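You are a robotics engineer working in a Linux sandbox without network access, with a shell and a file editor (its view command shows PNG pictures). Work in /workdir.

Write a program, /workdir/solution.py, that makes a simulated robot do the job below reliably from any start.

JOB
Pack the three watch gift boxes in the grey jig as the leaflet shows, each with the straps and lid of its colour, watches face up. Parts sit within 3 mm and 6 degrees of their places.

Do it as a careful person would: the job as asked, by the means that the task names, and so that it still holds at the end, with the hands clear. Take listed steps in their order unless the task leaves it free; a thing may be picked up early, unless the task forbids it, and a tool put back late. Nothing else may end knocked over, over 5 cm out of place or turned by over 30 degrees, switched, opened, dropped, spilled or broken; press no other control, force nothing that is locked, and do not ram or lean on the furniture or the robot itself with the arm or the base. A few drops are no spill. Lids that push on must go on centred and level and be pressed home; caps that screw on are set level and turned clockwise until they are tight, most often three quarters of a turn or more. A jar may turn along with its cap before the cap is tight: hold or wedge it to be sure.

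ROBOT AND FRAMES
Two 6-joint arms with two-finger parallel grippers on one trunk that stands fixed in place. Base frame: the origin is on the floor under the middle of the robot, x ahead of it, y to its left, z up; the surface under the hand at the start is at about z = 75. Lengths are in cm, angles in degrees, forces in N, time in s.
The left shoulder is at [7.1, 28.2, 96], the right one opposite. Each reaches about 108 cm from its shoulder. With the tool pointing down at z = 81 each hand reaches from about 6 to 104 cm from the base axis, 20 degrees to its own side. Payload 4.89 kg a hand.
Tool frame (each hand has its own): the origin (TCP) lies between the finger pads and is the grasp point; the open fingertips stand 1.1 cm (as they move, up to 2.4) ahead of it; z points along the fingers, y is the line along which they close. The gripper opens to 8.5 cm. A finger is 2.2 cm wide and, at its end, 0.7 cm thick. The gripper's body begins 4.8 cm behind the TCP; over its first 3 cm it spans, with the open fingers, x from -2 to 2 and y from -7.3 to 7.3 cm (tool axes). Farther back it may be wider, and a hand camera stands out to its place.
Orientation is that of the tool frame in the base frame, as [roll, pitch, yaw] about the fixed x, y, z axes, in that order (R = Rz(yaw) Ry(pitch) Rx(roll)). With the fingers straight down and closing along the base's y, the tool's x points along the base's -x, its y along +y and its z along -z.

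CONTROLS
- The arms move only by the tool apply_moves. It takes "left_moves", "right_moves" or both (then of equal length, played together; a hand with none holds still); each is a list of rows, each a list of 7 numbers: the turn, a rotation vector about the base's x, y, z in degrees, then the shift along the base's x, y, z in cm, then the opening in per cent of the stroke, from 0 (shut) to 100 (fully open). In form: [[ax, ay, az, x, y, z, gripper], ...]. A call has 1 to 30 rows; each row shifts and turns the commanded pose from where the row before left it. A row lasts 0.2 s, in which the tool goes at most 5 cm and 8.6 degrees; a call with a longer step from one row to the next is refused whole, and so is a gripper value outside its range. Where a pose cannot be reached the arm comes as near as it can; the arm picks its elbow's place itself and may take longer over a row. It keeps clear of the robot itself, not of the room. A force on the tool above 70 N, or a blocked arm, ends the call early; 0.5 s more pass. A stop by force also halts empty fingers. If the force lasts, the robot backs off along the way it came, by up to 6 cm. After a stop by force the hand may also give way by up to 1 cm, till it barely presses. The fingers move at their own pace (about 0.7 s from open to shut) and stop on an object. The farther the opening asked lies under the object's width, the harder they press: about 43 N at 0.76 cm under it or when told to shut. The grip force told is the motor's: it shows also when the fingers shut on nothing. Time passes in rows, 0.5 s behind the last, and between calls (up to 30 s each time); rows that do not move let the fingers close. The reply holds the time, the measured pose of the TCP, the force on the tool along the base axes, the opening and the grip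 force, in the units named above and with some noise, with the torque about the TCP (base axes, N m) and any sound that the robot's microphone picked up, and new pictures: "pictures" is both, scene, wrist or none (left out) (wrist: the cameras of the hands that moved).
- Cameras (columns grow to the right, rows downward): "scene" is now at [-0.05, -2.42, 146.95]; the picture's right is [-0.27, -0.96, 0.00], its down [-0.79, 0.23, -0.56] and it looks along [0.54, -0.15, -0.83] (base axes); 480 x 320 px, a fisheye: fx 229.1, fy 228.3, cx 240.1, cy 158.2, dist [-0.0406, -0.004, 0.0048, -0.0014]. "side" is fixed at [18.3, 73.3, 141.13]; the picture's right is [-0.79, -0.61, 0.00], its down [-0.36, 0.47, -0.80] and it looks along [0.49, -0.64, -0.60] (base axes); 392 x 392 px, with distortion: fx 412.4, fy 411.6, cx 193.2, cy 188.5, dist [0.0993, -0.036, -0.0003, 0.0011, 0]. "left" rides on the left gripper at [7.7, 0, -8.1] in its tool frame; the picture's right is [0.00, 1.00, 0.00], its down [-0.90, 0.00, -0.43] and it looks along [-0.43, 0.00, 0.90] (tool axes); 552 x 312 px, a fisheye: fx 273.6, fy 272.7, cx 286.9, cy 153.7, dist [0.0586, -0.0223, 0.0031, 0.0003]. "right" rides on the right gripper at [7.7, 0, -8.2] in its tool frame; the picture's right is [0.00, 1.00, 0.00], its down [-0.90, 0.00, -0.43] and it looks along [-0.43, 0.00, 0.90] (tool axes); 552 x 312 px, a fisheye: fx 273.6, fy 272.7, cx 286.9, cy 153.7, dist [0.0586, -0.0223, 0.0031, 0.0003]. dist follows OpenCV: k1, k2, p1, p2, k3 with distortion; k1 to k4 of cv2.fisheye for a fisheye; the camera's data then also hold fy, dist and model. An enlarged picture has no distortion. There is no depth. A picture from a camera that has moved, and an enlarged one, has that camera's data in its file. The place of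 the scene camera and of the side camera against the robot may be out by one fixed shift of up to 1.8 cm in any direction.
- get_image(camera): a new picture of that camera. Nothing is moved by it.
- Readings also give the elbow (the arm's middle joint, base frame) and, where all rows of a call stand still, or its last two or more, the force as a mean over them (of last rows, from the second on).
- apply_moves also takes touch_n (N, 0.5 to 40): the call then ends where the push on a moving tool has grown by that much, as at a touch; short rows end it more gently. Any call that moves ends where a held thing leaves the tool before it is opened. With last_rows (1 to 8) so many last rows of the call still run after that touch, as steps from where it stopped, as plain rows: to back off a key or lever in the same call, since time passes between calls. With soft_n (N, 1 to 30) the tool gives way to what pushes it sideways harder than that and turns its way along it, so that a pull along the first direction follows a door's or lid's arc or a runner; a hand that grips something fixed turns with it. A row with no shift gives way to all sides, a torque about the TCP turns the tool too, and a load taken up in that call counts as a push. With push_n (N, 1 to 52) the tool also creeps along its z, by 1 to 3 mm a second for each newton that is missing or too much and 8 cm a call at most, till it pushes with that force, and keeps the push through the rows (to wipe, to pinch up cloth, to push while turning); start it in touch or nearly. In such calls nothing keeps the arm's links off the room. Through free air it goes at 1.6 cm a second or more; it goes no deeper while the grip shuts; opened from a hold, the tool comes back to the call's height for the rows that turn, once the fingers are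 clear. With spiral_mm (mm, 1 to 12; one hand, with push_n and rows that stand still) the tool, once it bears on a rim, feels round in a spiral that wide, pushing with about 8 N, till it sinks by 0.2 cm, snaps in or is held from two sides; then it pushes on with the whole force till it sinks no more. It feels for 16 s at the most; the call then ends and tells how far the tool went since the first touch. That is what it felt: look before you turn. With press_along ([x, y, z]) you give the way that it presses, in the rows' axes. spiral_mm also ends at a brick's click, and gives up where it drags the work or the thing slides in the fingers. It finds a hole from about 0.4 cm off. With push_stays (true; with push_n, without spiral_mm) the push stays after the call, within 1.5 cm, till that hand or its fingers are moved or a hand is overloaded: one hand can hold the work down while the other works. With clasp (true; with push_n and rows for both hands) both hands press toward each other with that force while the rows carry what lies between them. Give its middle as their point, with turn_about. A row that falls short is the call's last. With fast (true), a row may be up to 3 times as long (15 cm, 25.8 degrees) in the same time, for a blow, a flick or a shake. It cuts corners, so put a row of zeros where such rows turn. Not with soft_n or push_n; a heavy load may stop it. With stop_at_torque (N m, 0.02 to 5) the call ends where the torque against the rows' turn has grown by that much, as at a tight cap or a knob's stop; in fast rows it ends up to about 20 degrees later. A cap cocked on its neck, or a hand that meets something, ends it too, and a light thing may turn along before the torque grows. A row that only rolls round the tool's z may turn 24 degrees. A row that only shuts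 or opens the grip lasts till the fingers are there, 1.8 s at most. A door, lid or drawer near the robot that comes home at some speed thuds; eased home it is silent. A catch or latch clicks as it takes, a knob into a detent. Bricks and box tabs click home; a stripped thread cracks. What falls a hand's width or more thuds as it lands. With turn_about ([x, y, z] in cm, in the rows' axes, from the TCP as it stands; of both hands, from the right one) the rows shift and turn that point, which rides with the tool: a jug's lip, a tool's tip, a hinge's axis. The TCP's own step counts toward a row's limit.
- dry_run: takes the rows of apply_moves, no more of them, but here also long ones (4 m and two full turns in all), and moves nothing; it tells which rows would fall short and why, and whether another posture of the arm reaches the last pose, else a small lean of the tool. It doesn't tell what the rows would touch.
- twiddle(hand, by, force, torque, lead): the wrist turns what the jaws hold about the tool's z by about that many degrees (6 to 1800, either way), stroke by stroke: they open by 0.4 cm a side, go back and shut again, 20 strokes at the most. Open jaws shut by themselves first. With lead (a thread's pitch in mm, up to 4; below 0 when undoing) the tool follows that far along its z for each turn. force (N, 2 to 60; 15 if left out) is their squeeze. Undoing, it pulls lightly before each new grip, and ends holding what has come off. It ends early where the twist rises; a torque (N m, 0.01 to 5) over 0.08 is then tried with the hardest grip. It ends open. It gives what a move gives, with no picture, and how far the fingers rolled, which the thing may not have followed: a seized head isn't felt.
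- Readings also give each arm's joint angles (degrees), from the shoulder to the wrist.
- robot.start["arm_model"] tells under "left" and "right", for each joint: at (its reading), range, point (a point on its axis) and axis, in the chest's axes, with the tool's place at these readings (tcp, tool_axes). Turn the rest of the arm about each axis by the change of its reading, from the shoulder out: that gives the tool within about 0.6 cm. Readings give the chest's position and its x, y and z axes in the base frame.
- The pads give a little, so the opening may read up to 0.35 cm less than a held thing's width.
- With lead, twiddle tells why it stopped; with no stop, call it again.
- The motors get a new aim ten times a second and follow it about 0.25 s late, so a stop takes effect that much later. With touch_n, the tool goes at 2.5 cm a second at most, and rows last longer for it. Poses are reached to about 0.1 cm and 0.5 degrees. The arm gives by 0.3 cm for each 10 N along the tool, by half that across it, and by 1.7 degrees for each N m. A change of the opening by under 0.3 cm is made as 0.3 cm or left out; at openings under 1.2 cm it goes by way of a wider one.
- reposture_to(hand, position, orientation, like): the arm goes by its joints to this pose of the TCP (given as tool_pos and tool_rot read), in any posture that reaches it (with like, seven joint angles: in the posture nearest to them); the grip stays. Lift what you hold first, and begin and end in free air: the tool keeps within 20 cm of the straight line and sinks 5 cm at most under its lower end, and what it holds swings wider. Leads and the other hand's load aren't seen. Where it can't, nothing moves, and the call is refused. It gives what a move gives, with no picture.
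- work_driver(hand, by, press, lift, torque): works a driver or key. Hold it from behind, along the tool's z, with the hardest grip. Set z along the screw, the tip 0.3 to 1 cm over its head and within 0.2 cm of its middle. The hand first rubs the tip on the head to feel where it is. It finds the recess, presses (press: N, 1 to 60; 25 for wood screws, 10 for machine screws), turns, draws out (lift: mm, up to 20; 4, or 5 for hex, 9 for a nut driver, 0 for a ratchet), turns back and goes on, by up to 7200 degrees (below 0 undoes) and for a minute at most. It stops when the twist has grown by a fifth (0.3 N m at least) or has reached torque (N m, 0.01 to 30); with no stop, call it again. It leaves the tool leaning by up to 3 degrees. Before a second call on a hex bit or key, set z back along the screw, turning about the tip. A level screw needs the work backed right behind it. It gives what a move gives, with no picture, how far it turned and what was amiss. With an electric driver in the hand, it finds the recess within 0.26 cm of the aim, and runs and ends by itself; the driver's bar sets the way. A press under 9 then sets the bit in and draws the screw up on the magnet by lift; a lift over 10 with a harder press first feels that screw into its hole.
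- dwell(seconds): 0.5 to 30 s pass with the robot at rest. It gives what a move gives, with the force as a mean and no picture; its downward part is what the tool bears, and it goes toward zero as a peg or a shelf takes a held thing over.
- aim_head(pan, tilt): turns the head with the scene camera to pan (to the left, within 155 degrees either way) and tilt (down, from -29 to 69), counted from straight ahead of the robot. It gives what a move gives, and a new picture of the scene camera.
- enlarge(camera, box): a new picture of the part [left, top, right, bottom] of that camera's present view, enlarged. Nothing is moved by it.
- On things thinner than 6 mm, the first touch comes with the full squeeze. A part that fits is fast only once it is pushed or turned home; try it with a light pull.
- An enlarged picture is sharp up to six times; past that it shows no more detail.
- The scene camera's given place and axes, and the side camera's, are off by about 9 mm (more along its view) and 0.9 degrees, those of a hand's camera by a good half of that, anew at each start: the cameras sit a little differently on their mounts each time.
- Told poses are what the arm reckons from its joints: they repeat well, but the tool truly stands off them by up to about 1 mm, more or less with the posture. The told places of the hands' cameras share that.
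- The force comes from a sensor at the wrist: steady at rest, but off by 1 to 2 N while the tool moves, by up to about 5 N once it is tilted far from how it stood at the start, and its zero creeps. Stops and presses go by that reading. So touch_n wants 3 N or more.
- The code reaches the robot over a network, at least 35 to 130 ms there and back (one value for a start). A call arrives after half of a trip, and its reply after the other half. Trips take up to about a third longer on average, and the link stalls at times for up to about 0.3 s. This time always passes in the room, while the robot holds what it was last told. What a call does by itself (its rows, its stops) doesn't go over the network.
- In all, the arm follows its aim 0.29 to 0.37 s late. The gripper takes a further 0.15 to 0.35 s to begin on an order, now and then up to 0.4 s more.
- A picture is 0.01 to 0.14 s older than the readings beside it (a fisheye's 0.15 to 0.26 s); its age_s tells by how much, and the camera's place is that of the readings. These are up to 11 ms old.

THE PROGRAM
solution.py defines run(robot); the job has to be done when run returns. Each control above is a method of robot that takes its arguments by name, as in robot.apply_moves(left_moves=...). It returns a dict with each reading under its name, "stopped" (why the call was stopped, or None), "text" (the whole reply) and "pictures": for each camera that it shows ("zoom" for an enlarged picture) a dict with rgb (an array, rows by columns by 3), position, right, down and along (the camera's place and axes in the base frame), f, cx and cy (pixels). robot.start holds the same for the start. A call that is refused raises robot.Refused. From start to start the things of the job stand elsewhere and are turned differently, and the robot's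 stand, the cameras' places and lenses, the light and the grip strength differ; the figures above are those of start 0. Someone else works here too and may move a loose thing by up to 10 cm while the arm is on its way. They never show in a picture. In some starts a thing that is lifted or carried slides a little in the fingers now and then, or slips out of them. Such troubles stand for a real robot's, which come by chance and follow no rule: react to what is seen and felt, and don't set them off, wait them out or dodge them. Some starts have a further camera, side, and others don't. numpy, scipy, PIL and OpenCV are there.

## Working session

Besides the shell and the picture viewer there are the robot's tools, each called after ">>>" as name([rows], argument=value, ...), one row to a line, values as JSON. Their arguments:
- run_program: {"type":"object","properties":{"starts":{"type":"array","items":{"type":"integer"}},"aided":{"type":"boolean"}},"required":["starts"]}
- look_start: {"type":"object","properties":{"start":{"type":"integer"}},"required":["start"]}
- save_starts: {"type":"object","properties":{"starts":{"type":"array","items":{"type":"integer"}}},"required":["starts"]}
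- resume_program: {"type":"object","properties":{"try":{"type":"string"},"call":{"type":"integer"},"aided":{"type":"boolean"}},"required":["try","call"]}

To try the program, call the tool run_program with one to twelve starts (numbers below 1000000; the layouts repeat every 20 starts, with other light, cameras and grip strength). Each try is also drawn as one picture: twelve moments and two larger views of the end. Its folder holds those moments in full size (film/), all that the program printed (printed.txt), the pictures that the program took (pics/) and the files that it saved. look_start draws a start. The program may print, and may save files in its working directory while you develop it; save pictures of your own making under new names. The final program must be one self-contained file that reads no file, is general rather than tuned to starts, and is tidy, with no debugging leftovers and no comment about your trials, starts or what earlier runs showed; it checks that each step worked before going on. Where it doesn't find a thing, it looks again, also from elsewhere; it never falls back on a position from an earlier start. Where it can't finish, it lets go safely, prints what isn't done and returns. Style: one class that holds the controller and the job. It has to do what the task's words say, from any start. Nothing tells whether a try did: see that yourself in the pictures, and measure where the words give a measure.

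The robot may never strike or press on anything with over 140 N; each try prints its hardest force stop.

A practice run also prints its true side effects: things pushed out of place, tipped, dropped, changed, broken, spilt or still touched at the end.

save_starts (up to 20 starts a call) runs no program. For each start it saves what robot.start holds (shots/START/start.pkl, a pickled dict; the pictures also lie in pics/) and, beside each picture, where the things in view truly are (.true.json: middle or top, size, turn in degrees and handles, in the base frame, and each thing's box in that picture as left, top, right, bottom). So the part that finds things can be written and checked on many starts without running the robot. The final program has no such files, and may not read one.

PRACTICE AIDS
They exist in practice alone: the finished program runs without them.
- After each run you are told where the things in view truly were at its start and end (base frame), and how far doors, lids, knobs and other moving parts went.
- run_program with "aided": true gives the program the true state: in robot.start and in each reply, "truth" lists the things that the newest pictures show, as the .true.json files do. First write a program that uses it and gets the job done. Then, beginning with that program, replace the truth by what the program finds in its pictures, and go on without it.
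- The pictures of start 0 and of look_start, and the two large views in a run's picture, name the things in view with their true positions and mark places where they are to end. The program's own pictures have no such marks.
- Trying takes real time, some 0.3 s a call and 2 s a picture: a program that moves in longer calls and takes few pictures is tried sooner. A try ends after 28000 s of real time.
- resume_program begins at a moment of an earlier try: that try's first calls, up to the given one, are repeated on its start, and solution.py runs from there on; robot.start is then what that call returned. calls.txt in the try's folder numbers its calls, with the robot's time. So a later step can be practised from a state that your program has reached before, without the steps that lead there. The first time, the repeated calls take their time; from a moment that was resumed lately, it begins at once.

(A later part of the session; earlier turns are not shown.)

>>> run_program(starts=[1])

```text
start 1: the program ran to its end; ended at 256 s after 137 calls; force stops 0; side effects: none; picture: runs/008_start1/film.png
truly, at the start (base frame, cm): black box bottom middle [45.1, 31.8, 75.9], turned -89.0 degrees; black strap pack middle [57.0, -42.3, 75.5], turned -150.0 degrees; brown box inlay middle [69.3, -20.6, 76.0], turned 124.0 degrees; finished smartwatch middle [59.9, 23.2, 75.6], turned -140.0 degrees; round white charger middle [42.5, 7.4, 75.5], turned -159.0 degrees; black box lid middle [81.1, 37.8, 76.2], turned -78.0 degrees; pink box bottom middle [49.7, 45.6, 75.9], turned -85.0 degrees; pink strap pack middle [44.8, -23.4, 75.5], turned -89.0 degrees; brown box inlay middle [65.9, -30.3, 76.0], turned -91.0 degrees; finished smartwatch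 middle [41.6, -14.3, 75.6], turned -41.0 degrees; round white charger middle [48.4, 6.5, 75.5], turned 102.0 degrees; pink box lid middle [73.8, 17.0, 76.2], turned -173.0 degrees; blue box bottom middle [48.0, 20.2, 75.9], turned -97.0 degrees; blue strap pack middle [46.1, -31.5, 75.5], turned -84.0 degrees; brown box inlay middle [78.8, -41.0, 76.0], turned 141.0 degrees; finished smartwatch middle [47.9, -4.3, 75.6], turned 171.0 degrees
truly, at the end (base frame, cm): black box bottom middle [62.4, 9.5, 76.5], turned -90.0 degrees; black strap pack middle [62.4, 9.5, 76.3], turned -91.0 degrees; brown box inlay middle [69.3, -20.6, 76.0], turned 124.0 degrees; finished smartwatch middle [59.9, 23.2, 75.6], turned -140.0 degrees; round white charger middle [42.5, 7.4, 75.5], turned -159.0 degrees; black box lid middle [81.1, 37.8, 76.2], turned -78.0 degrees; pink box bottom middle [62.4, 0.0, 76.5], turned -90.0 degrees; pink strap pack middle [44.8, -23.4, 75.5], turned -89.0 degrees; brown box inlay middle [65.9, -30.3, 76.0], turned -91.0 degrees; finished smartwatch middle [41.6, -14.3, 75.6], turned -41.0 degrees; round white charger middle [48.4, 6.5, 75.5], turned 102.0 degrees; pink box lid middle [73.8, 17.0, 76.2], turned -173.0 degrees; blue box bottom middle [62.4, -9.5, 76.5], turned -90.0 degrees; blue strap pack middle [46.1, -31.5, 75.5], turned -84.0 degrees; brown box inlay middle [78.8, -41.0, 76.0], turned 141.0 degrees; finished smartwatch middle [47.9, -4.3, 75.6], turned 171.0 degrees
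black', 111.3, -40.4), ('inl', None, 69.3, -20.6), ('str', 'blue', 46.2, -31.5), ('str', 'pink', 44.9, -23.4), ('inl', None, 65.9, -30.3), ('cha', None, 48.5, 6.4), ('cha', None, 42.6, 7.3), ('cha', None, 41.0, -5.0)]
bottom black 113.1
   [v23]   seen left [45.31 31.7  74.83  1.2 ] 0.72 0.7 grasp (0, 0, 0) 6.5 0.0
   [v24]   still [-0.   -0.01 -0.01 -0.01] 0.76
   [v25]   grip 5.35 2.6 [ 0.   -0.14 -2.83 -0.09 -0.25  0.04] 0.66 [0.1, -0.2, 0.8]
   [v26]   seen left [45.33 31.53 74.81  1.2 ] 0.7 0.7 grasp (0, 0, 0) 6.5 0.0
   [v27]   still [ 0.01  0.01 -0.    0.02] 0.76
   [v28]   grip 5.35 3.0 [ 0.02 -0.14 -2.79 -0.06 -0.07  0.04] 0.68 [-0.4, -0.3, 0.5]
   [v29]   held [ 0.02  0.    0.05 -0.04 -0.49 -0.24] 0.75 first [-0.02 -0.   -0.05 -0.05  0.37  0.17] 2.5
   down [ 0.06  0.01 -0.05 -0.15 -0.17  0.04] short 0 False [-0.3, 0.0, 3.8] 3.9
   [v30]   inspect [-0.    0.01 -0.11  0.01 -0.09  0.11] 0.89 0.7
bottom pink 160.5
   [v31]   seen left [49.9  45.48 74.89  5.25] 0.84 0.7 grasp (0, 0, 0) 6.5 0.1
   [v32]   still [-0.01 -0.02 -0.04 -0.03] 0.86
   [v33]   grip 5.35 3.0 [-0.03 -0.13 -2.87 -0.08 -0.07  0.01] 0.71 [-0.2, -0.2, 0.6]
   [v34]   held [ 0.01  0.   -0.01  0.   -0.11  0.09] 0.83 first [ 0.02 -0.   -0.05 -0.01 -0.21  0.02] 2.8
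   down [ 0.02 -0.02 -0.14  0.04  0.23  0.11] short 0 False [-0.7, 0.0, 2.9] 3.3
   [v35]   inspect [ 0.03 -0.01 -0.14  0.1  -0.01  0.07] 0.84 0.69
bottom blue 189.1
   [v36]   seen left [ 48.19  20.12  74.8  173.05] 0.84 0.7 grasp (180, 0, 0) 6.5 0.1
   [v37]   still [-0.01  0.02  0.05  0.01] 0.87
   [v38]   grip 5.35 3.3 [ 4.000e-02 -1.400e-01 -2.850e+00 -1.799e+02 -1.300e-01  2.000e-02] 0.76 [-0.5, -0.1, 0.3]
   [v39]   held [-0.02  0.03  0.01 -0.01  0.32  1.3 ] 0.84 first [-0.   -0.03  0.    0.02  0.04 -1.37] 3.4
   down [ 0.04 -0.05 -0.06 -0.09 -0.09 -0.02] short 0 False [0.2, 0.2, 3.2] 3.5
   [v40]   inspect [ 0.01 -0.01 -0.13 -0.11 -0.14  0.16] 0.84 0.68
straps black 215.0
   [v41]   seen right [ 57.12 -42.33  74.89 -59.96] 0.9 0.93 grasp (0, 0, 0) 5.6 0.7
   [v42]   still [-0.01  0.02 -0.01  0.01] 0.92
   [v43]   grip 4.49 3.4 [ 0.07  0.03 -2.78  0.18  0.12 -0.19] 0.81 [0.5, -0.3, -0.1]
   [v44]   held [ 0.   -0.   -0.01 -0.03 -0.18 -0.26] 0.88 first [ 0.03  0.   -0.07 -0.08 -0.52 -0.03] 3.1
   base [-0.03  0.05 -0.02] 0.86
   down [-0.02  0.    1.3   0.14 -0.08  0.01] short 1.28 False [0.0, 0.3, -0.7] 3.7
   [v45]   inspect [-0.  0.  0.  0.  0.  0.] 0.0 None
Not done: the straps of the black box could not be packed
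```

```bash
cd /workdir; d=$(ls -d runs/* | tail -1); ls $d; cut -c1-400 $d/printed.txt | head -70
```

```text
calls.txt
film
film.png
pics
printed.txt
solution.py
views.pkl
   [v1]   [v2]   [v3]   [v4]   [v5]   [v6]   [v7]   [v8]   [v9]   [v10]   [v11]   [v12]fixtures [62.3 -0.4 75.   0.   0.   0. ] [79.5 -8.9 75.   2.   0.   0. ]
   [v13]   [v14]   [v15]   [v16]   [v17]calibration right [-0.22 -0.26  0.72 -0.03 -0.34 -0.53  0.23  0.38 -0.05] 0.79 [ 6.258e+01 -2.000e-02  7.500e+01 -5.000e-02  0.000e+00  0.000e+00]
   [v18]   [v19]   [v20]   [v21]   [v22]calibration left [ 0.1   0.4   0.06 -0.32  0.6   0.03  0.25  0.29 -0.02] 0.78 [ 6.260e+01 -1.100e-01  7.494e+01 -2.000e-02  0.000e+00  0.000e+00]
leaflet [79.5 -8.4 75.   1.7  0.   0. ] 18 [('bot', 'pink', 49.9, 45.5), ('lid', 'black', 81.2, 37.7), ('lid', 'blue', 65.6, 33.7), ('bot', 'blue', 48.4, 20.1), ('bot', 'black', 45.4, 31.8), ('bot', 'pink', 71.8, 16.6), ('wat', None, 48.2, -4.6), ('wat', None, 60.0, 23.2), ('str', 'black', 57.1, -42.3), ('inl', None, 78.9, -41.0), ('bot', 'black', 111.3, -40.4), ('inl', None, 69.3, -20.6), ('str',
bottom black 113.1
   [v23]   seen left [45.31 31.7  74.83  1.2 ] 0.72 0.7 grasp (0, 0, 0) 6.5 0.0
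   [v24]   still [-0.   -0.01 -0.01 -0.01] 0.76
   [v25]   grip 5.35 2.6 [ 0.   -0.14 -2.83 -0.09 -0.25  0.04] 0.66 [0.1, -0.2, 0.8]
   [v26]   seen left [45.33 31.53 74.81  1.2 ] 0.7 0.7 grasp (0, 0, 0) 6.5 0.0
   [v27]   still [ 0.01  0.01 -0.    0.02] 0.76
   [v28]   grip 5.35 3.0 [ 0.02 -0.14 -2.79 -0.06 -0.07  0.04] 0.68 [-0.4, -0.3, 0.5]
   [v29]   held [ 0.02  0.    0.05 -0.04 -0.49 -0.24] 0.75 first [-0.02 -0.   -0.05 -0.05  0.37  0.17] 2.5
   down [ 0.06  0.01 -0.05 -0.15 -0.17  0.04] short 0 False [-0.3, 0.0, 3.8] 3.9
   [v30]   inspect [-0.    0.01 -0.11  0.01 -0.09  0.11] 0.89 0.7
bottom pink 160.5
   [v31]   seen left [49.9  45.48 74.89  5.25] 0.84 0.7 grasp (0, 0, 0) 6.5 0.1
   [v32]   still [-0.01 -0.02 -0.04 -0.03] 0.86
   [v33]   grip 5.35 3.0 [-0.03 -0.13 -2.87 -0.08 -0.07  0.01] 0.71 [-0.2, -0.2, 0.6]
   [v34]   held [ 0.01  0.   -0.01  0.   -0.11  0.09] 0.83 first [ 0.02 -0.   -0.05 -0.01 -0.21  0.02] 2.8
   down [ 0.02 -0.02 -0.14  0.04  0.23  0.11] short 0 False [-0.7, 0.0, 2.9] 3.3
   [v35]   inspect [ 0.03 -0.01 -0.14  0.1  -0.01  0.07] 0.84 0.69
bottom blue 189.1
   [v36]   seen left [ 48.19  20.12  74.8  173.05] 0.84 0.7 grasp (180, 0, 0) 6.5 0.1
   [v37]   still [-0.01  0.02  0.05  0.01] 0.87
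   [v38]   grip 5.35 3.3 [ 4.000e-02 -1.400e-01 -2.850e+00 -1.799e+02 -1.300e-01  2.000e-02] 0.76 [-0.5, -0.1, 0.3]
   [v39]   held [-0.02  0.03  0.01 -0.01  0.32  1.3 ] 0.84 first [-0.   -0.03  0.    0.02  0.04 -1.37] 3.4
   down [ 0.04 -0.05 -0.06 -0.09 -0.09 -0.02] short 0 False [0.2, 0.2, 3.2] 3.5
   [v40]   inspect [ 0.01 -0.01 -0.13 -0.11 -0.14  0.16] 0.84 0.68
straps black 215.0
   [v41]   seen right [ 57.12 -42.33  74.89 -59.96] 0.9 0.93 grasp (0, 0, 0) 5.6 0.7
   [v42]   still [-0.01  0.02 -0.01  0.01] 0.92
   [v43]   grip 4.49 3.4 [ 0.07  0.03 -2.78  0.18  0.12 -0.19] 0.81 [0.5, -0.3, -0.1]
   [v44]   held [ 0.   -0.   -0.01 -0.03 -0.18 -0.26] 0.88 first [ 0.03  0.   -0.07 -0.08 -0.52 -0.03] 3.1
   base [-0.03  0.05 -0.02] 0.86
   down [-0.02  0.    1.3   0.14 -0.08  0.01] short 1.28 False [0.0, 0.3, -0.7] 3.7
   [v45]   inspect [-0.  0.  0.  0.  0.  0.] 0.0 None
Not done: the straps of the black box could not be packed
```

```bash
cd /workdir && ls && cat build.py && cat part_vision.py
```

```text
body.py
build.py
cal0.pkl
cal0.py
col.py
devlib.py
gaps.py
mont.py
off.py
ov.py
part_ctrl.py
part_find.py
part_vision.py
pics
runs
shots
solution.py
start0
tfind.py
v.png
v2.png
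import sys
s=''.join(open(f'/workdir/part_{n}.py').read() for n in('vision','find','ctrl'))
if 'dbg' not in sys.argv:
    s='\n'.join(l for l in s.split('\n') if '#DBG' not in l)
    while '\n\n\n\n' in s: s=s.replace('\n\n\n\n','\n\n\n')
open('/workdir/solution.py','w').write(s); compile(s,'solution.py','exec')
"""Packs three watch gift boxes in the jig, in the order that the leaflet shows.

Lengths are in cm and angles in degrees.  A pose is a 4 x 4 matrix.  The frame of a part lies in the
middle of its underside, x along its length (away from the jig's tag once it is packed) and z up.  The
frame of a hand is its tool frame turned so that z is up and the camera looks along +x.
"""
from itertools import permutations
from types import SimpleNamespace

import cv2
import numpy as np
from scipy.ndimage import distance_transform_edt, gaussian_filter1d, maximum_filter
from scipy.optimize import least_squares
from scipy.spatial.transform import Rotation

HANDS = ('left', 'right')
COLOURS = ('black', 'pink', 'blue')
TOOL_TO_HAND = np.diag([-1.0, 1.0, -1.0])
STROKE = 8.5
TIP_REACH = ([0, 1.5, 2.8, 3.3, 4.5, 5.4, 6.5, 7.5, 8.5], [2.46, 2.45, 2.39, 2.34, 2.19, 2.03, 1.76, 1.45, 1.1])
PAD_HALF_WIDTH, PAD_THICKNESS = 1.1, 0.7
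TABLE_Z = 75.0
PLATE_HEIGHT, PLATE_SHIFT, NEST_PITCH, TAG_X = 0.6, 0.75, 9.5, -7.51
LEAFLET_HALF_WIDTH, LEAFLET_HEIGHT, LEAFLET_LEAN = 21.0, 26.7, 14.7
FACE_CELL = 0.05


# ---------------------------------------------------------------- poses

def pose(x=0.0, y=0.0, z=0.0, yaw=0.0, pitch=0.0, roll=0.0):
    angles = np.radians([yaw, pitch, roll])
    (cy, cp, cr), (sy, sp, sr) = np.cos(angles), np.sin(angles)
    return np.array([[cy * cp, cy * sp * sr - sy * cr, cy * sp * cr + sy * sr, x],
                     [sy * cp, sy * sp * sr + cy * cr, sy * sp * cr - cy * sr, y],
                     [-sp, cp * sr, cp * cr, z],
                     [0, 0, 0, 1]])


def coordinates(matrix):
    """The six numbers that pose() takes."""
    return np.r_[matrix[:3, 3], Rotation.from_matrix(matrix[:3, :3]).as_euler('xyz', degrees=True)[::-1]]


def offset(origin, other):
    """The coordinates of one pose as seen from another."""
    return coordinates(np.linalg.inv(origin) @ other)


def carry(matrix, points):
    return np.asarray(points, float) @ matrix[:3, :3].T + matrix[:3, 3]


def corners(xs, ys, zs):
    return np.array([(x, y, z) for x in xs for y in ys for z in zs], float)


def tip_reach(gap):
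    """How far the fingertips stand below the TCP at this opening."""
    return float(np.interp(gap, *TIP_REACH))


# ---------------------------------------------------------------- shapes of the things

def ring(half_x, half_y, radius=0.0, spacing=0.3):
    """Points round a rounded rectangle, with their outward normals; sharp corners are left out."""
    points, normals = [], []
    for quarter in range(4):
        out = np.array([np.cos(quarter * np.pi / 2), np.sin(quarter * np.pi / 2)])
        along = np.array([-out[1], out[0]])
        away, half = (half_y, half_x - radius) if quarter % 2 else (half_x, half_y - radius)
        count = int(round(2 * half / spacing))
        for step in range(count):
            points.append(out * away + along * half * ((2 * step + 1) / count - 1))
            normals.append(out)
        count = int(round(radius * np.pi / 2 / spacing))
        for step in range(count):
            angle = (step + 0.5) / count * np.pi / 2
            normals.append(out * np.cos(angle) + along * np.sin(angle))
            points.append(out * (away - radius) + along * half + normals[-1] * radius)
    return np.array(points), np.array(normals)


def make_shape(length, width, height, radius=0.0, profile=None, marks=(), paint=(), detail=1.0, spacing=0.3,
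               middle=0.0):
    """Describes a slab by its edges and by the brightness pattern on its top.

    profile lists (inset, z) of the side from top to bottom; marks are the outlines on the top, as
    (x, y, half_x, half_y, radius); paint lists such outlines with a brightness and a line width.
    An edge point shows when one of the faces above and below it looks at the camera and the other doesn't.
    """
    rows = []
    up = np.array([0.0, 0.0, 1.0])

    def add(points, normals, z, above, below):
        count = len(points)
        rows.append(np.c_[points, np.full(count, z), -normals[:, 1], normals[:, 0], np.zeros(count),
                          np.broadcast_to(above, (count, 3)), np.broadcast_to(below, (count, 3))])

    points, normals = ring(length / 2, width / 2, radius, spacing)
    points[:, 0] += middle
    profile = profile or [(0.0, height), (0.0, 0.0)]
    faces = [up] + [np.c_[normals * (z0 - z1), np.full(len(points), i0 - i1)]
                    for (i0, z0), (i1, z1) in zip(profile, profile[1:])] + [-up]
    for level, (inset, z) in enumerate(profile):
        sharp_top = level == 0 and len(profile) == 2
        add(points - inset * normals, normals, z, faces[level], -up if sharp_top else faces[level + 1])
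    for x, y, half_x, half_y, bend in marks:
        points, normals = ring(half_x, half_y, bend, spacing)
        add(points + (x, y), normals, height, up, -up)
    edges = np.vstack(rows)

    x, y = np.meshgrid(np.arange(0.25 - length / 2, length / 2 - 0.25, FACE_CELL),
                       np.arange(0.25 - width / 2, width / 2 - 0.25, FACE_CELL), indexing='ij')
    pattern = np.zeros(x.shape, np.float32)
    for x0, y0, half_x, half_y, bend, value, line in paint:
        distance = outline_distance(x - x0, y - y0, half_x, half_y, bend)
        pattern[np.abs(distance) < line / 2 if line else distance < 0] = value
    inside = outline_distance(x, y, length / 2, width / 2, radius) < -0.2
    return SimpleNamespace(length=length, width=width, height=height, radius=radius, points=edges[:, :3],
                           tangents=edges[:, 3:6], above=edges[:, 6:9], below=edges[:, 9:],
                           face=np.stack([x + middle, y, np.full(x.shape, height)], -1), pattern=pattern,
                           inside=inside, detail=detail)


def outline_distance(x, y, half_x, half_y, radius=0.0):
    """Signed distance to a rounded rectangle round the origin."""
    dx, dy = np.abs(x) - half_x + radius, np.abs(y) - half_y + radius
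    return np.hypot(np.maximum(dx, 0), np.maximum(dy, 0)) + np.minimum(np.maximum(dx, dy), 0) - radius


def make_leaflet():
    """The foot and the two slanting sides of the standing leaflet; its frame lies in the middle of the foot."""
    slant = np.array([LEAFLET_LEAN, 0.0, LEAFLET_HEIGHT])
    points = [(0.0, y, 0.2) for y in np.linspace(-1, 1, 60) * (LEAFLET_HALF_WIDTH - 0.5)]
    points += [slant * t + (0, side * LEAFLET_HALF_WIDTH, 0) for side in (-1, 1) for t in np.linspace(0.03, 0.6, 20)]
    tangents = np.array([(0.0, 1.0, 0.0)] * 60 + [slant / np.linalg.norm(slant)] * 40)
    up = np.tile([0.0, 0.0, 1.0], (100, 1))
    return SimpleNamespace(points=np.array(points), tangents=tangents, above=up, below=-up)


POCKETS = {'watch': (2.4, 0.0, 2.2, 1.7, 0.0), 'charger': (-3.0, 0.0, 1.46, 1.46, 1.46)}
STRAPS = [(0.0, 1.03, 5.06, 0.86, 0.25), (1.65, -1.03, 3.42, 0.86, 0.25)]
WATCH_BAR = (-0.6, 0.0, 0.07, 0.66, 0.0)
CHARGER_DISC = (0.0, 0.0, 1.05, 1.05, 1.05)
SHAPES = {
    'bottom': make_shape(12.0, 5.4, 1.9, marks=[(0.0, 0.0, 5.85, 2.55, 0.0)]),
    'straps': make_shape(11.0, 4.5, 1.0, marks=STRAPS,
                         paint=[strap + (-1, 0) for strap in STRAPS] + [(-2.28, -1.03, 0.55, 0.94, 0.0, -0.5, 0)]),
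    'inlay': make_shape(11.5, 4.9, 2.0, marks=POCKETS.values(), paint=[p + (-1, 0) for p in POCKETS.values()]),
    'watch': make_shape(3.76, 3.2, 1.1, 0.7, [(0.22, 1.1), (0.06, 0.98), (0.0, 0.8), (0.0, 0.35), (0.25, 0.0)],
                        marks=[WATCH_BAR], detail=0.5, spacing=0.12,
                        paint=[WATCH_BAR + (1, 0), (0.16, 0.0, 0.28, 1.0, 0.0, 0.6, 0)]),
    'charger': make_shape(2.78, 2.78, 1.0, 1.39, marks=[CHARGER_DISC], paint=[CHARGER_DISC + (-1, 0)], spacing=0.12),
    'lid': make_shape(12.0, 5.4, 2.4, paint=[(2.15, 0.0, 0.8, 0.79, 0.1, 1, 0.08), (-2.15, 0.0, 0.8, 0.79, 0.1, 1, 0.08),
                                             (0.0, 0.0, 1.35, 1.31, 0.3, 1, 0.12), (0.0, 0.0, 0.78, 0.0, 0.0, 1, 0.08)],
                      detail=0.25),
}
JIG = make_shape(15.4, 28.9, PLATE_HEIGHT, marks=[(TAG_X, k * NEST_PITCH, 0.65, 2.8, 0.0) for k in (-1, 0, 1)],
                 spacing=0.5, middle=-PLATE_SHIFT)
LEAFLET = make_leaflet()
WATCH_CYAN = make_shape(3.76, 3.2, 1.1, 0.7, paint=[WATCH_BAR + (1, 0)], detail=0.5)


def solid(kind):
    """The corners of the box that holds a part."""
    shape = SHAPES[kind]
    return corners((-shape.length / 2, shape.length / 2), (-shape.width / 2, shape.width / 2), (0, shape.height))


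def finger_blocks(gap):
    """Convex blocks, in the hand's frame, that hold the fingers and their links."""
    inner, tip = gap / 2, -tip_reach(gap)
    blocks = []
    for side in (-1, 1):
        pad = np.vstack([corners((-1.15, 1.15), (inner, inner + 0.75), (tip,)),
                         corners((-1.15, 1.15), (inner, inner + 1.6), (tip + 3.8,))])
        link = np.vstack([corners((-1.6, 1.6), (inner + 0.3, inner + 2.4), (tip + 3.6,)),
                          corners((-2.0, 2.0), (min(inner, 2.0), inner + 3.4), (tip + 5.6,))])
        blocks += [pad * (1, side, 1), link * (1, side, 1)]
    return blocks


# ---------------------------------------------------------------- pictures

def project(view, points):
    """Pixels of points in an enlarged picture, with pixel middles at whole numbers."""
    local = (np.asarray(points, float) - view.camera[:3, 3]) @ view.camera[:3, :3]
    return local[..., :2] / np.maximum(local[..., 2:], 0.5) * view.f + view.centre


def sample(image, pixels):
    """The image's values at these pixels; zero outside it."""
    count = pixels.size // 2
    flat = np.resize(pixels.astype(np.float32), (count // 256 + 1, 256, 2))
    values = cv2.remap(image, flat, None, cv2.INTER_LINEAR)
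    return values.reshape(flat.size // 2, -1)[:count].reshape(pixels.shape[:-1] + image.shape[2:])


def cover(view, blocks, margin=0.0):
    """The mask of the pixels that these convex blocks take up, grown by a margin in cm."""
    mask = np.zeros(view.rgb.shape[:2], np.uint8)
    for block in blocks:
        hull = cv2.convexHull(np.round(project(view, block)).astype(np.int32))
        cv2.fillConvexPoly(mask, hull, 1)
        if margin:
            cv2.polylines(mask, [hull], True, 1, int(np.ceil(2 * margin * pixels_per_cm(view, block))))
    return mask > 0


def pixels_per_cm(view, points):
    return view.f / max(float((np.mean(points, 0) - view.camera[:3, 3]) @ view.camera[:3, 2]), 2.0)


def shows(view, points):
    """Which points lie in the picture and are not behind the fingers or what they hold."""
    return sample(view.clear, project(view, points)) > 0.99


def colour_maps(rgb):
    """How much each pixel looks like each material, from 0 to 1."""
    def ramp(value, low, high):
        return np.clip((value - low) / (high - low), 0, 1)

    smooth = cv2.GaussianBlur(rgb, (0, 0), 1.0)
    level = np.log(smooth + 8)
    red, blue = level[..., 0] - level[..., 1], level[..., 2] - level[..., 1]
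    maps = {'green': ramp(-red - blue, 0.14, 0.3) * ramp(-np.maximum(red, blue), -0.02, 0.05),
            'blue': ramp(blue, 0.15, 0.3) * ramp(-red, 0.02, 0.15),
            'pink': ramp(red, 0.08, 0.17) * ramp(blue, -0.07, 0.0) * ramp(smooth[..., 0], 45, 75),
            'brown': ramp(red - blue, 0.15, 0.3) * ramp(-blue, 0.03, 0.11) * ramp(red, -0.06, 0.02)}
    maps['neutral'] = np.clip(1 - sum(maps.values()), 0, 1)
    maps['white'] = maps['neutral'] * ramp(smooth.max(-1), 80, 125)
    maps['black'] = maps['neutral'] - maps['white']
    return maps


def edge_strength(view, shape, where, reach, lowest):
    """For the shape's edge points that show: the picture's gradient across them, within reach (cm)."""
    sight = carry(np.linalg.inv(where), view.camera[:3, 3]) - shape.points
    seen = ((sight * shape.above).sum(1) > 0) != ((sight * shape.below).sum(1) > 0)
    seen &= (shape.points[:, 2] >= lowest) & shows(view, carry(where, shape.points))
    if not seen.any():
        return None
    points = shape.points[seen]
    pixels = project(view, carry(where, points))
    along = project(view, carry(where, points + 0.01 * shape.tangents[seen])) - pixels
    along /= np.linalg.norm(along, axis=1, keepdims=True) + 1e-9
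    across = along[:, ::-1] * (-1, 1)
    scale = pixels_per_cm(view, carry(where, points))
    count = int(2 * (reach * scale + 4))
    steps = np.arange(-count, count + 1) / 2
    grid = pixels[:, None] + steps[:, None] * across[:, None]
    profile = sample(view.rgb, grid[:, :, None] + np.arange(-2, 3)[:, None] * along[:, None, None]).mean(2)
    slope = np.linalg.norm(gaussian_filter1d(profile, 1.8, axis=1, order=1, mode='nearest'), axis=2) * 2
    slope *= 100 / np.sqrt(100 * (profile.mean(2) + 20))
    peak = (slope == maximum_filter(slope, (1, 5))) & (sample(view.clear, grid) > 0.99)
    peak[:, :3] = peak[:, -3:] = False
    before, after = np.roll(slope, 1, 1), np.roll(slope, -1, 1)
    places = steps + 0.25 * (after - before) / np.maximum(2 * slope - before - after, 1e-6) * peak
    return SimpleNamespace(points=points, pixels=pixels, across=across, places=places, scale=scale,
                           strength=peak * slope ** 2 / (slope ** 2 + 6.0 ** 2))


def fit_edges(shape, scene, start, spread, reaches, lowest=-1.0):
    """Adjusts parameters until the shape's edges lie on edges in the pictures.

    scene(parameters) gives the (view, pose) pairs; spread is how far each parameter may be from its
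    start, 0 to keep it.  Returns the parameters and the share of the edge points that found an edge.
    """
    start, spread = np.array(start, float), np.array(spread, float)
    free = np.flatnonzero(spread)
    values, support = start.copy(), 0.0
    for reach in reaches:
        cuts = [edge_strength(view, shape, where, 2 * reach, lowest) for view, where in scene(values)]
        if sum(len(cut.points) for cut in cuts if cut) < 10:
            return values, 0.0

        def shifts(parameters):
            return [((project(view, carry(where, cut.points)) - cut.pixels) * cut.across).sum(1)
                    for (view, where), cut in zip(scene(parameters), cuts) if cut]

        slopes = np.stack([np.concatenate(shifts(values + 1e-3 * np.eye(len(values))[k])) / 1e-3 for k in free], 1)
        for _ in range(3):
            misses, weights, found = [], [], []
            for cut, shift in zip(filter(None, cuts), shifts(values)):
                width = max(reach * cut.scale, 0.8)
                miss = cut.places - shift[:, None]
                liking = cut.strength * np.exp(-0.5 * (miss / width) ** 2)
                best = np.arange(len(miss)), liking.argmax(1)
                misses.append(miss[best])
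                found.append(liking[best])
                weights.append(liking[best] / width ** 2)
            misses, weights = np.concatenate(misses), np.concatenate(weights)
            normal = slopes.T @ (slopes * weights[:, None]) + np.diag(spread[free] ** -2.0)
            values[free] += np.linalg.solve(normal, slopes.T @ (weights * misses) - (values - start)[free] / spread[free] ** 2)
            support = float(np.concatenate(found).mean())
    return values, support


def search_edges(shape, views, where, ranges, lowest=-1.0):
    """The pose near this one whose edges meet the most edges in the pictures; ranges are per coordinate."""
    size = np.ptp(shape.points[:, :2], axis=0).max() / 2
    free = np.flatnonzero(ranges)
    lever = np.array([1, 1, 1] + [np.radians(size)] * 3)
    step = max(ranges * lever) / 8
    axes = [np.linspace(-ranges[k], ranges[k], 2 * int(np.ceil(ranges[k] * lever[k] / step)) + 1) for k in free]
    trials = np.stack(np.meshgrid(*axes, indexing='ij'), -1).reshape(-1, len(free))
    scores = -1e-3 * ((trials / np.array(ranges)[free]) ** 2).sum(1)
    for view in views:
        cut = edge_strength(view, shape, where, 14 * step, lowest)
        if cut is None:
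            continue
        moved = [project(view, carry(where @ pose(*1e-3 * np.eye(6)[k]), cut.points)) for k in free]
        slopes = np.stack([((pixels - cut.pixels) * cut.across).sum(1) / 1e-3 for pixels in moved])
        width = max(1.2 * step * cut.scale, 1.5)
        span = np.arange(-int(2 * width), int(2 * width) + 1)
        table = np.max([np.roll(cut.strength, k, 1) * np.exp(-0.5 * (k / width) ** 2) for k in span], 0)
        columns = np.clip(np.rint(2 * trials @ slopes).astype(int) + table.shape[1] // 2, 0, table.shape[1] - 1)
        scores += table[np.arange(len(table)), columns].sum(1)
    change = np.zeros(6)
    change[free] = trials[scores.argmax()]
    return where @ pose(*change)


def locate(shape, views, where, spread, ranges=None, lowest=-1.0):
    """Refines a pose from pictures.  Returns the pose and the share of its edges that were found."""
    first = 0.04
    if ranges is not None:
        where = search_edges(shape, views, where, np.array(ranges, float), lowest)
        first = max(max(ranges[:3]) / 8, 0.06)
    change, support = fit_edges(shape, lambda c: [(view, where @ pose(*c)) for view in views], np.zeros(6), spread,
                                (first, first / 2, 0.025), lowest)
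    return where @ pose(*change), support


def pattern_match(view, shape, where, mix=(0, 1, 0)):
    """Correlation of the detail painted on the shape's top with a mix of the picture's red, green and blue."""
    points = carry(where, shape.face)
    used = shape.inside & shows(view, points)
    if used.sum() < 0.3 * shape.inside.sum():
        return 0.0
    weight = used.astype(np.float32)

    def detail(image, blur):
        fine, coarse = (cv2.GaussianBlur(image * weight, (0, 0), b) / (cv2.GaussianBlur(weight, (0, 0), b) + 1e-6)
                        for b in (blur, shape.detail / FACE_CELL))
        return (fine - coarse)[used]

    expected = detail(shape.pattern, max(1.0, 18 / pixels_per_cm(view, where[None, :3, 3])))
    found = detail(sample(view.rgb, project(view, points)) @ np.float32(mix), 1.0)
    return float(expected @ found / (np.linalg.norm(expected) * np.sqrt(found @ found + len(found)) + 1e-6))


def share(view, shape, where, material):
    """How much of the top that shows has this material's colour."""
    points = carry(where, shape.face[::3, ::3][shape.inside[::3, ::3]])
    points = points[shows(view, points)]
    return float(sample(view.colours[material], project(view, points)).mean()) if len(points) else 0.0
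```

```bash
cd /workdir && cat part_find.py
```

```text
# ---------------------------------------------------------------- finding things

def top_view(views, materials, z, middle, half_size, cell):
    """The materials on a level square as seen from above, and a last layer that tells which cells show."""
    steps = np.arange(-half_size, half_size + cell / 2, cell)
    points = corners(middle[0] + steps, middle[1] + steps, (z,)).reshape(len(steps), len(steps), 3)
    total, weight = np.zeros(points.shape[:2] + (len(materials),), np.float32), np.zeros(points.shape[:2], np.float32)
    for view in views:
        sight = view.camera[:3, 3] - points
        steep = shows(view, points) * (sight[..., 2] / np.linalg.norm(sight, axis=2)) ** 12
        pixels = project(view, points)
        total += np.stack([sample(view.colours[m], pixels) for m in materials], -1) * steep[..., None]
        weight += steep
    layers = np.dstack([total / np.maximum(weight, 1e-9)[..., None], weight > 0]).astype(np.float32)
    return SimpleNamespace(layers=layers, points=points, cell=cell)


def rectangles(top, inner, border, yaws):
    """For each yaw: the layers' means inside a rectangle at each cell and in a border round it."""
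    size = len(top.layers)
    inner = np.array([2 * int(side / top.cell / 2) + 1 for side in inner[::-1]])
    outer = inner + 2 * int(border / top.cell)
    for yaw in yaws:
        turn = cv2.getRotationMatrix2D(((size - 1) / 2,) * 2, -yaw, 1.0)
        turned = cv2.warpAffine(top.layers, turn, (size, size))
        inside, both = (cv2.boxFilter(turned, -1, tuple(k), normalize=False, borderType=cv2.BORDER_CONSTANT)
                        for k in (inner, outer))
        means = inside / inner.prod(), (both - inside) / (outer.prod() - inner.prod())
        yield yaw, *(cv2.warpAffine(m, turn, (size, size), flags=cv2.WARP_INVERSE_MAP | cv2.INTER_LINEAR) for m in means)


def best_rectangles(top, inner, border, yaws, rate, least):
    """The peaks of rate(inside, border), which gives some layers of scores, as (layer, x, y, yaw), best first."""
    best = turns = None
    for yaw, inside, around in rectangles(top, inner, border, yaws):
        scores = rate(inside, around)
        if best is None:
            best, turns = scores, np.full(scores.shape, float(yaw))
        turns[scores > best] = yaw
        best = np.maximum(best, scores)
    span = int(min(inner) / top.cell)
    peaks = np.argwhere((best == maximum_filter(best, (span, span, 1))) & (best > least))
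    return [(k, *top.points[i, j, :2], turns[i, j, k]) for i, j, k in sorted(peaks, key=lambda p: -best[tuple(p)])]


def find_fixtures(views):
    """The rough poses of the jig and of the leaflet behind it, or None."""
    top = top_view(views, ['green'], TABLE_Z + 0.3, (68, 0), 60, 0.4)

    def apart(inside, around):
        green_inside, green_around = (m[..., :1] / np.maximum(m[..., 1:], 0.1) for m in (inside, around))
        return (green_around - 2 * green_inside) * (inside[..., 1:] > 0.6)

    for _, x, y, yaw in best_rectangles(top, (15.4, 28.9), 2.0, range(-30, 31, 2), apart, 0.4)[:1]:
        jig = pose(x, y, TABLE_Z, yaw) @ pose(PLATE_SHIFT)
        for _, x, y, yaw in best_rectangles(top, (5.0, 42.0), 1.6, range(-30, 31, 2), apart, 0.2):
            if 9 < x - jig[0, 3] < 32 and abs(y - jig[1, 3]) < 25:
                return jig, pose(x, y, TABLE_Z, yaw) @ pose(-2.5)
    return None


def leaflet_block(leaflet):
    points = np.vstack([corners((0, 1.35 * LEAFLET_LEAN), (-LEAFLET_HALF_WIDTH, LEAFLET_HALF_WIDTH), (0,)),
                        corners((LEAFLET_LEAN,), (-LEAFLET_HALF_WIDTH, LEAFLET_HALF_WIDTH), (LEAFLET_HEIGHT,))])
    return carry(leaflet, points)


def examine(view, kinds, colour, x, y, yaw, floor):
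    """Which of these kinds of part lies about here, and exactly how.  None if none of them fits."""
    parts = []
    for kind in kinds:
        shape = SHAPES[kind]
        ranges = (1.2, 1.2, 0, 9, 0, 0) if shape.length > 5 else (0.8, 0.8, 0, 25 * (kind == 'watch'), 0, 0)
        spread = (0.3, 0.3, 0.15, 5 * (kind != 'charger'), 0, 0)
        for turn in range(0, 360, {'straps': 180, 'inlay': 180, 'watch': 45}.get(kind, 360)):
            guess = pose(x, y, floor, yaw + turn)
            if has_colour(view, kind, colour, guess, 0.7):
                parts.append(judge(view, kind, colour, *locate(shape, [view], guess, spread, ranges)))
        if any(part and part.score > 1.4 for part in parts):
            break
    return max(filter(None, parts), key=lambda part: part.score, default=None)


def has_colour(view, kind, colour, where, leniency=1.0):
    """Whether the top at this pose shows the materials that such a part has."""
    def amount(material):
        return share(view, SHAPES[kind], where, material) / leniency

    if kind == 'straps':
        return amount(colour) > 0.35 and amount('white') > 0.08
    if kind == 'watch':
        return amount('neutral') + amount('blue') > 0.85
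    if kind == 'charger':
        return amount('white') > 0.75
    return amount({None: 'brown', 'black': 'neutral'}.get(colour, colour)) > 0.75


def judge(view, kind, colour, where, support):
    """The part with a score, if the picture bears out its colour, edges and pattern at this pose."""
    shape = SHAPES[kind]
    if support < 0.25 or shows(view, carry(where, shape.face[::5, ::5])).mean() < 0.9:
        return None
    if kind == 'bottom':
        logo = pattern_match(view, SHAPES['lid'], where @ pose(z=shape.height - SHAPES['lid'].height))
        match = 0.7 - max(logo, 0) - share(view, shape, where, 'white')
    else:
        match = pattern_match(view, shape, where)
    if kind == 'watch':
        match = min(match + 0.1, pattern_match(view, WATCH_CYAN, where, (-1, 0.5, 0.5)) + 0.1)
    if match < 0.5 or not has_colour(view, kind, colour, where):
        return None
    return SimpleNamespace(kind=kind, colour=colour, pose=where, score=support + match, support=support, match=match)


def find_parts(view, middle, radius, floor=TABLE_Z, kinds=SHAPES):
    """The parts that show whole in this picture, within radius of a point and lying flat at this height."""
    top = top_view([view], COLOURS + ('brown', 'white'), floor + 1.5, middle, radius + 7, 0.25)

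    def long_part(inside, around):
        contrast = inside - around - (1 - around[..., 5:])
        pale = np.maximum(contrast[..., 4:5], 0) * np.float32([1, 1, 1, 0])
        return (contrast[..., :4] + pale) * (inside[..., :4] > 0.35)

    def small_part(inside, around):
        contrast = inside - around - (1 - around[..., 5:])
        return np.maximum(contrast[..., :1] + contrast[..., 4:5], contrast[..., :1])

    guesses = [(('inlay',) if k == 3 else ('lid', 'straps', 'bottom'), None if k == 3 else COLOURS[k], x, y, yaw)
               for k, x, y, yaw in best_rectangles(top, (11.8, 5.2), 1.0, range(0, 180, 6), long_part, 0.5)]
    guesses += [(('charger', 'watch'), None, x, y, yaw)
                for _, x, y, yaw in best_rectangles(top, (3.4, 3.0), 1.0, range(0, 180, 30), small_part, 0.55)]
    parts = []
    for choices, colour, x, y, yaw in guesses:
        if np.hypot(x - middle[0], y - middle[1]) > radius or any(covers(part, (x, y)) for part in parts):
            continue
        if any(kind in kinds for kind in choices):
            parts += filter(None, [examine(view, choices, colour, x, y, yaw, floor)])
    return parts


def distance_to(part, points):
    """How far points lie outside a part's outline, seen from above."""
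    shape = SHAPES[part.kind]
    local = (np.asarray(points)[..., :2] - part.pose[:2, 3]) @ part.pose[:2, :2]
    return outline_distance(local[..., 0], local[..., 1], shape.length / 2, shape.width / 2, shape.radius)


def covers(part, point):
    return distance_to(part, point) < 0
```

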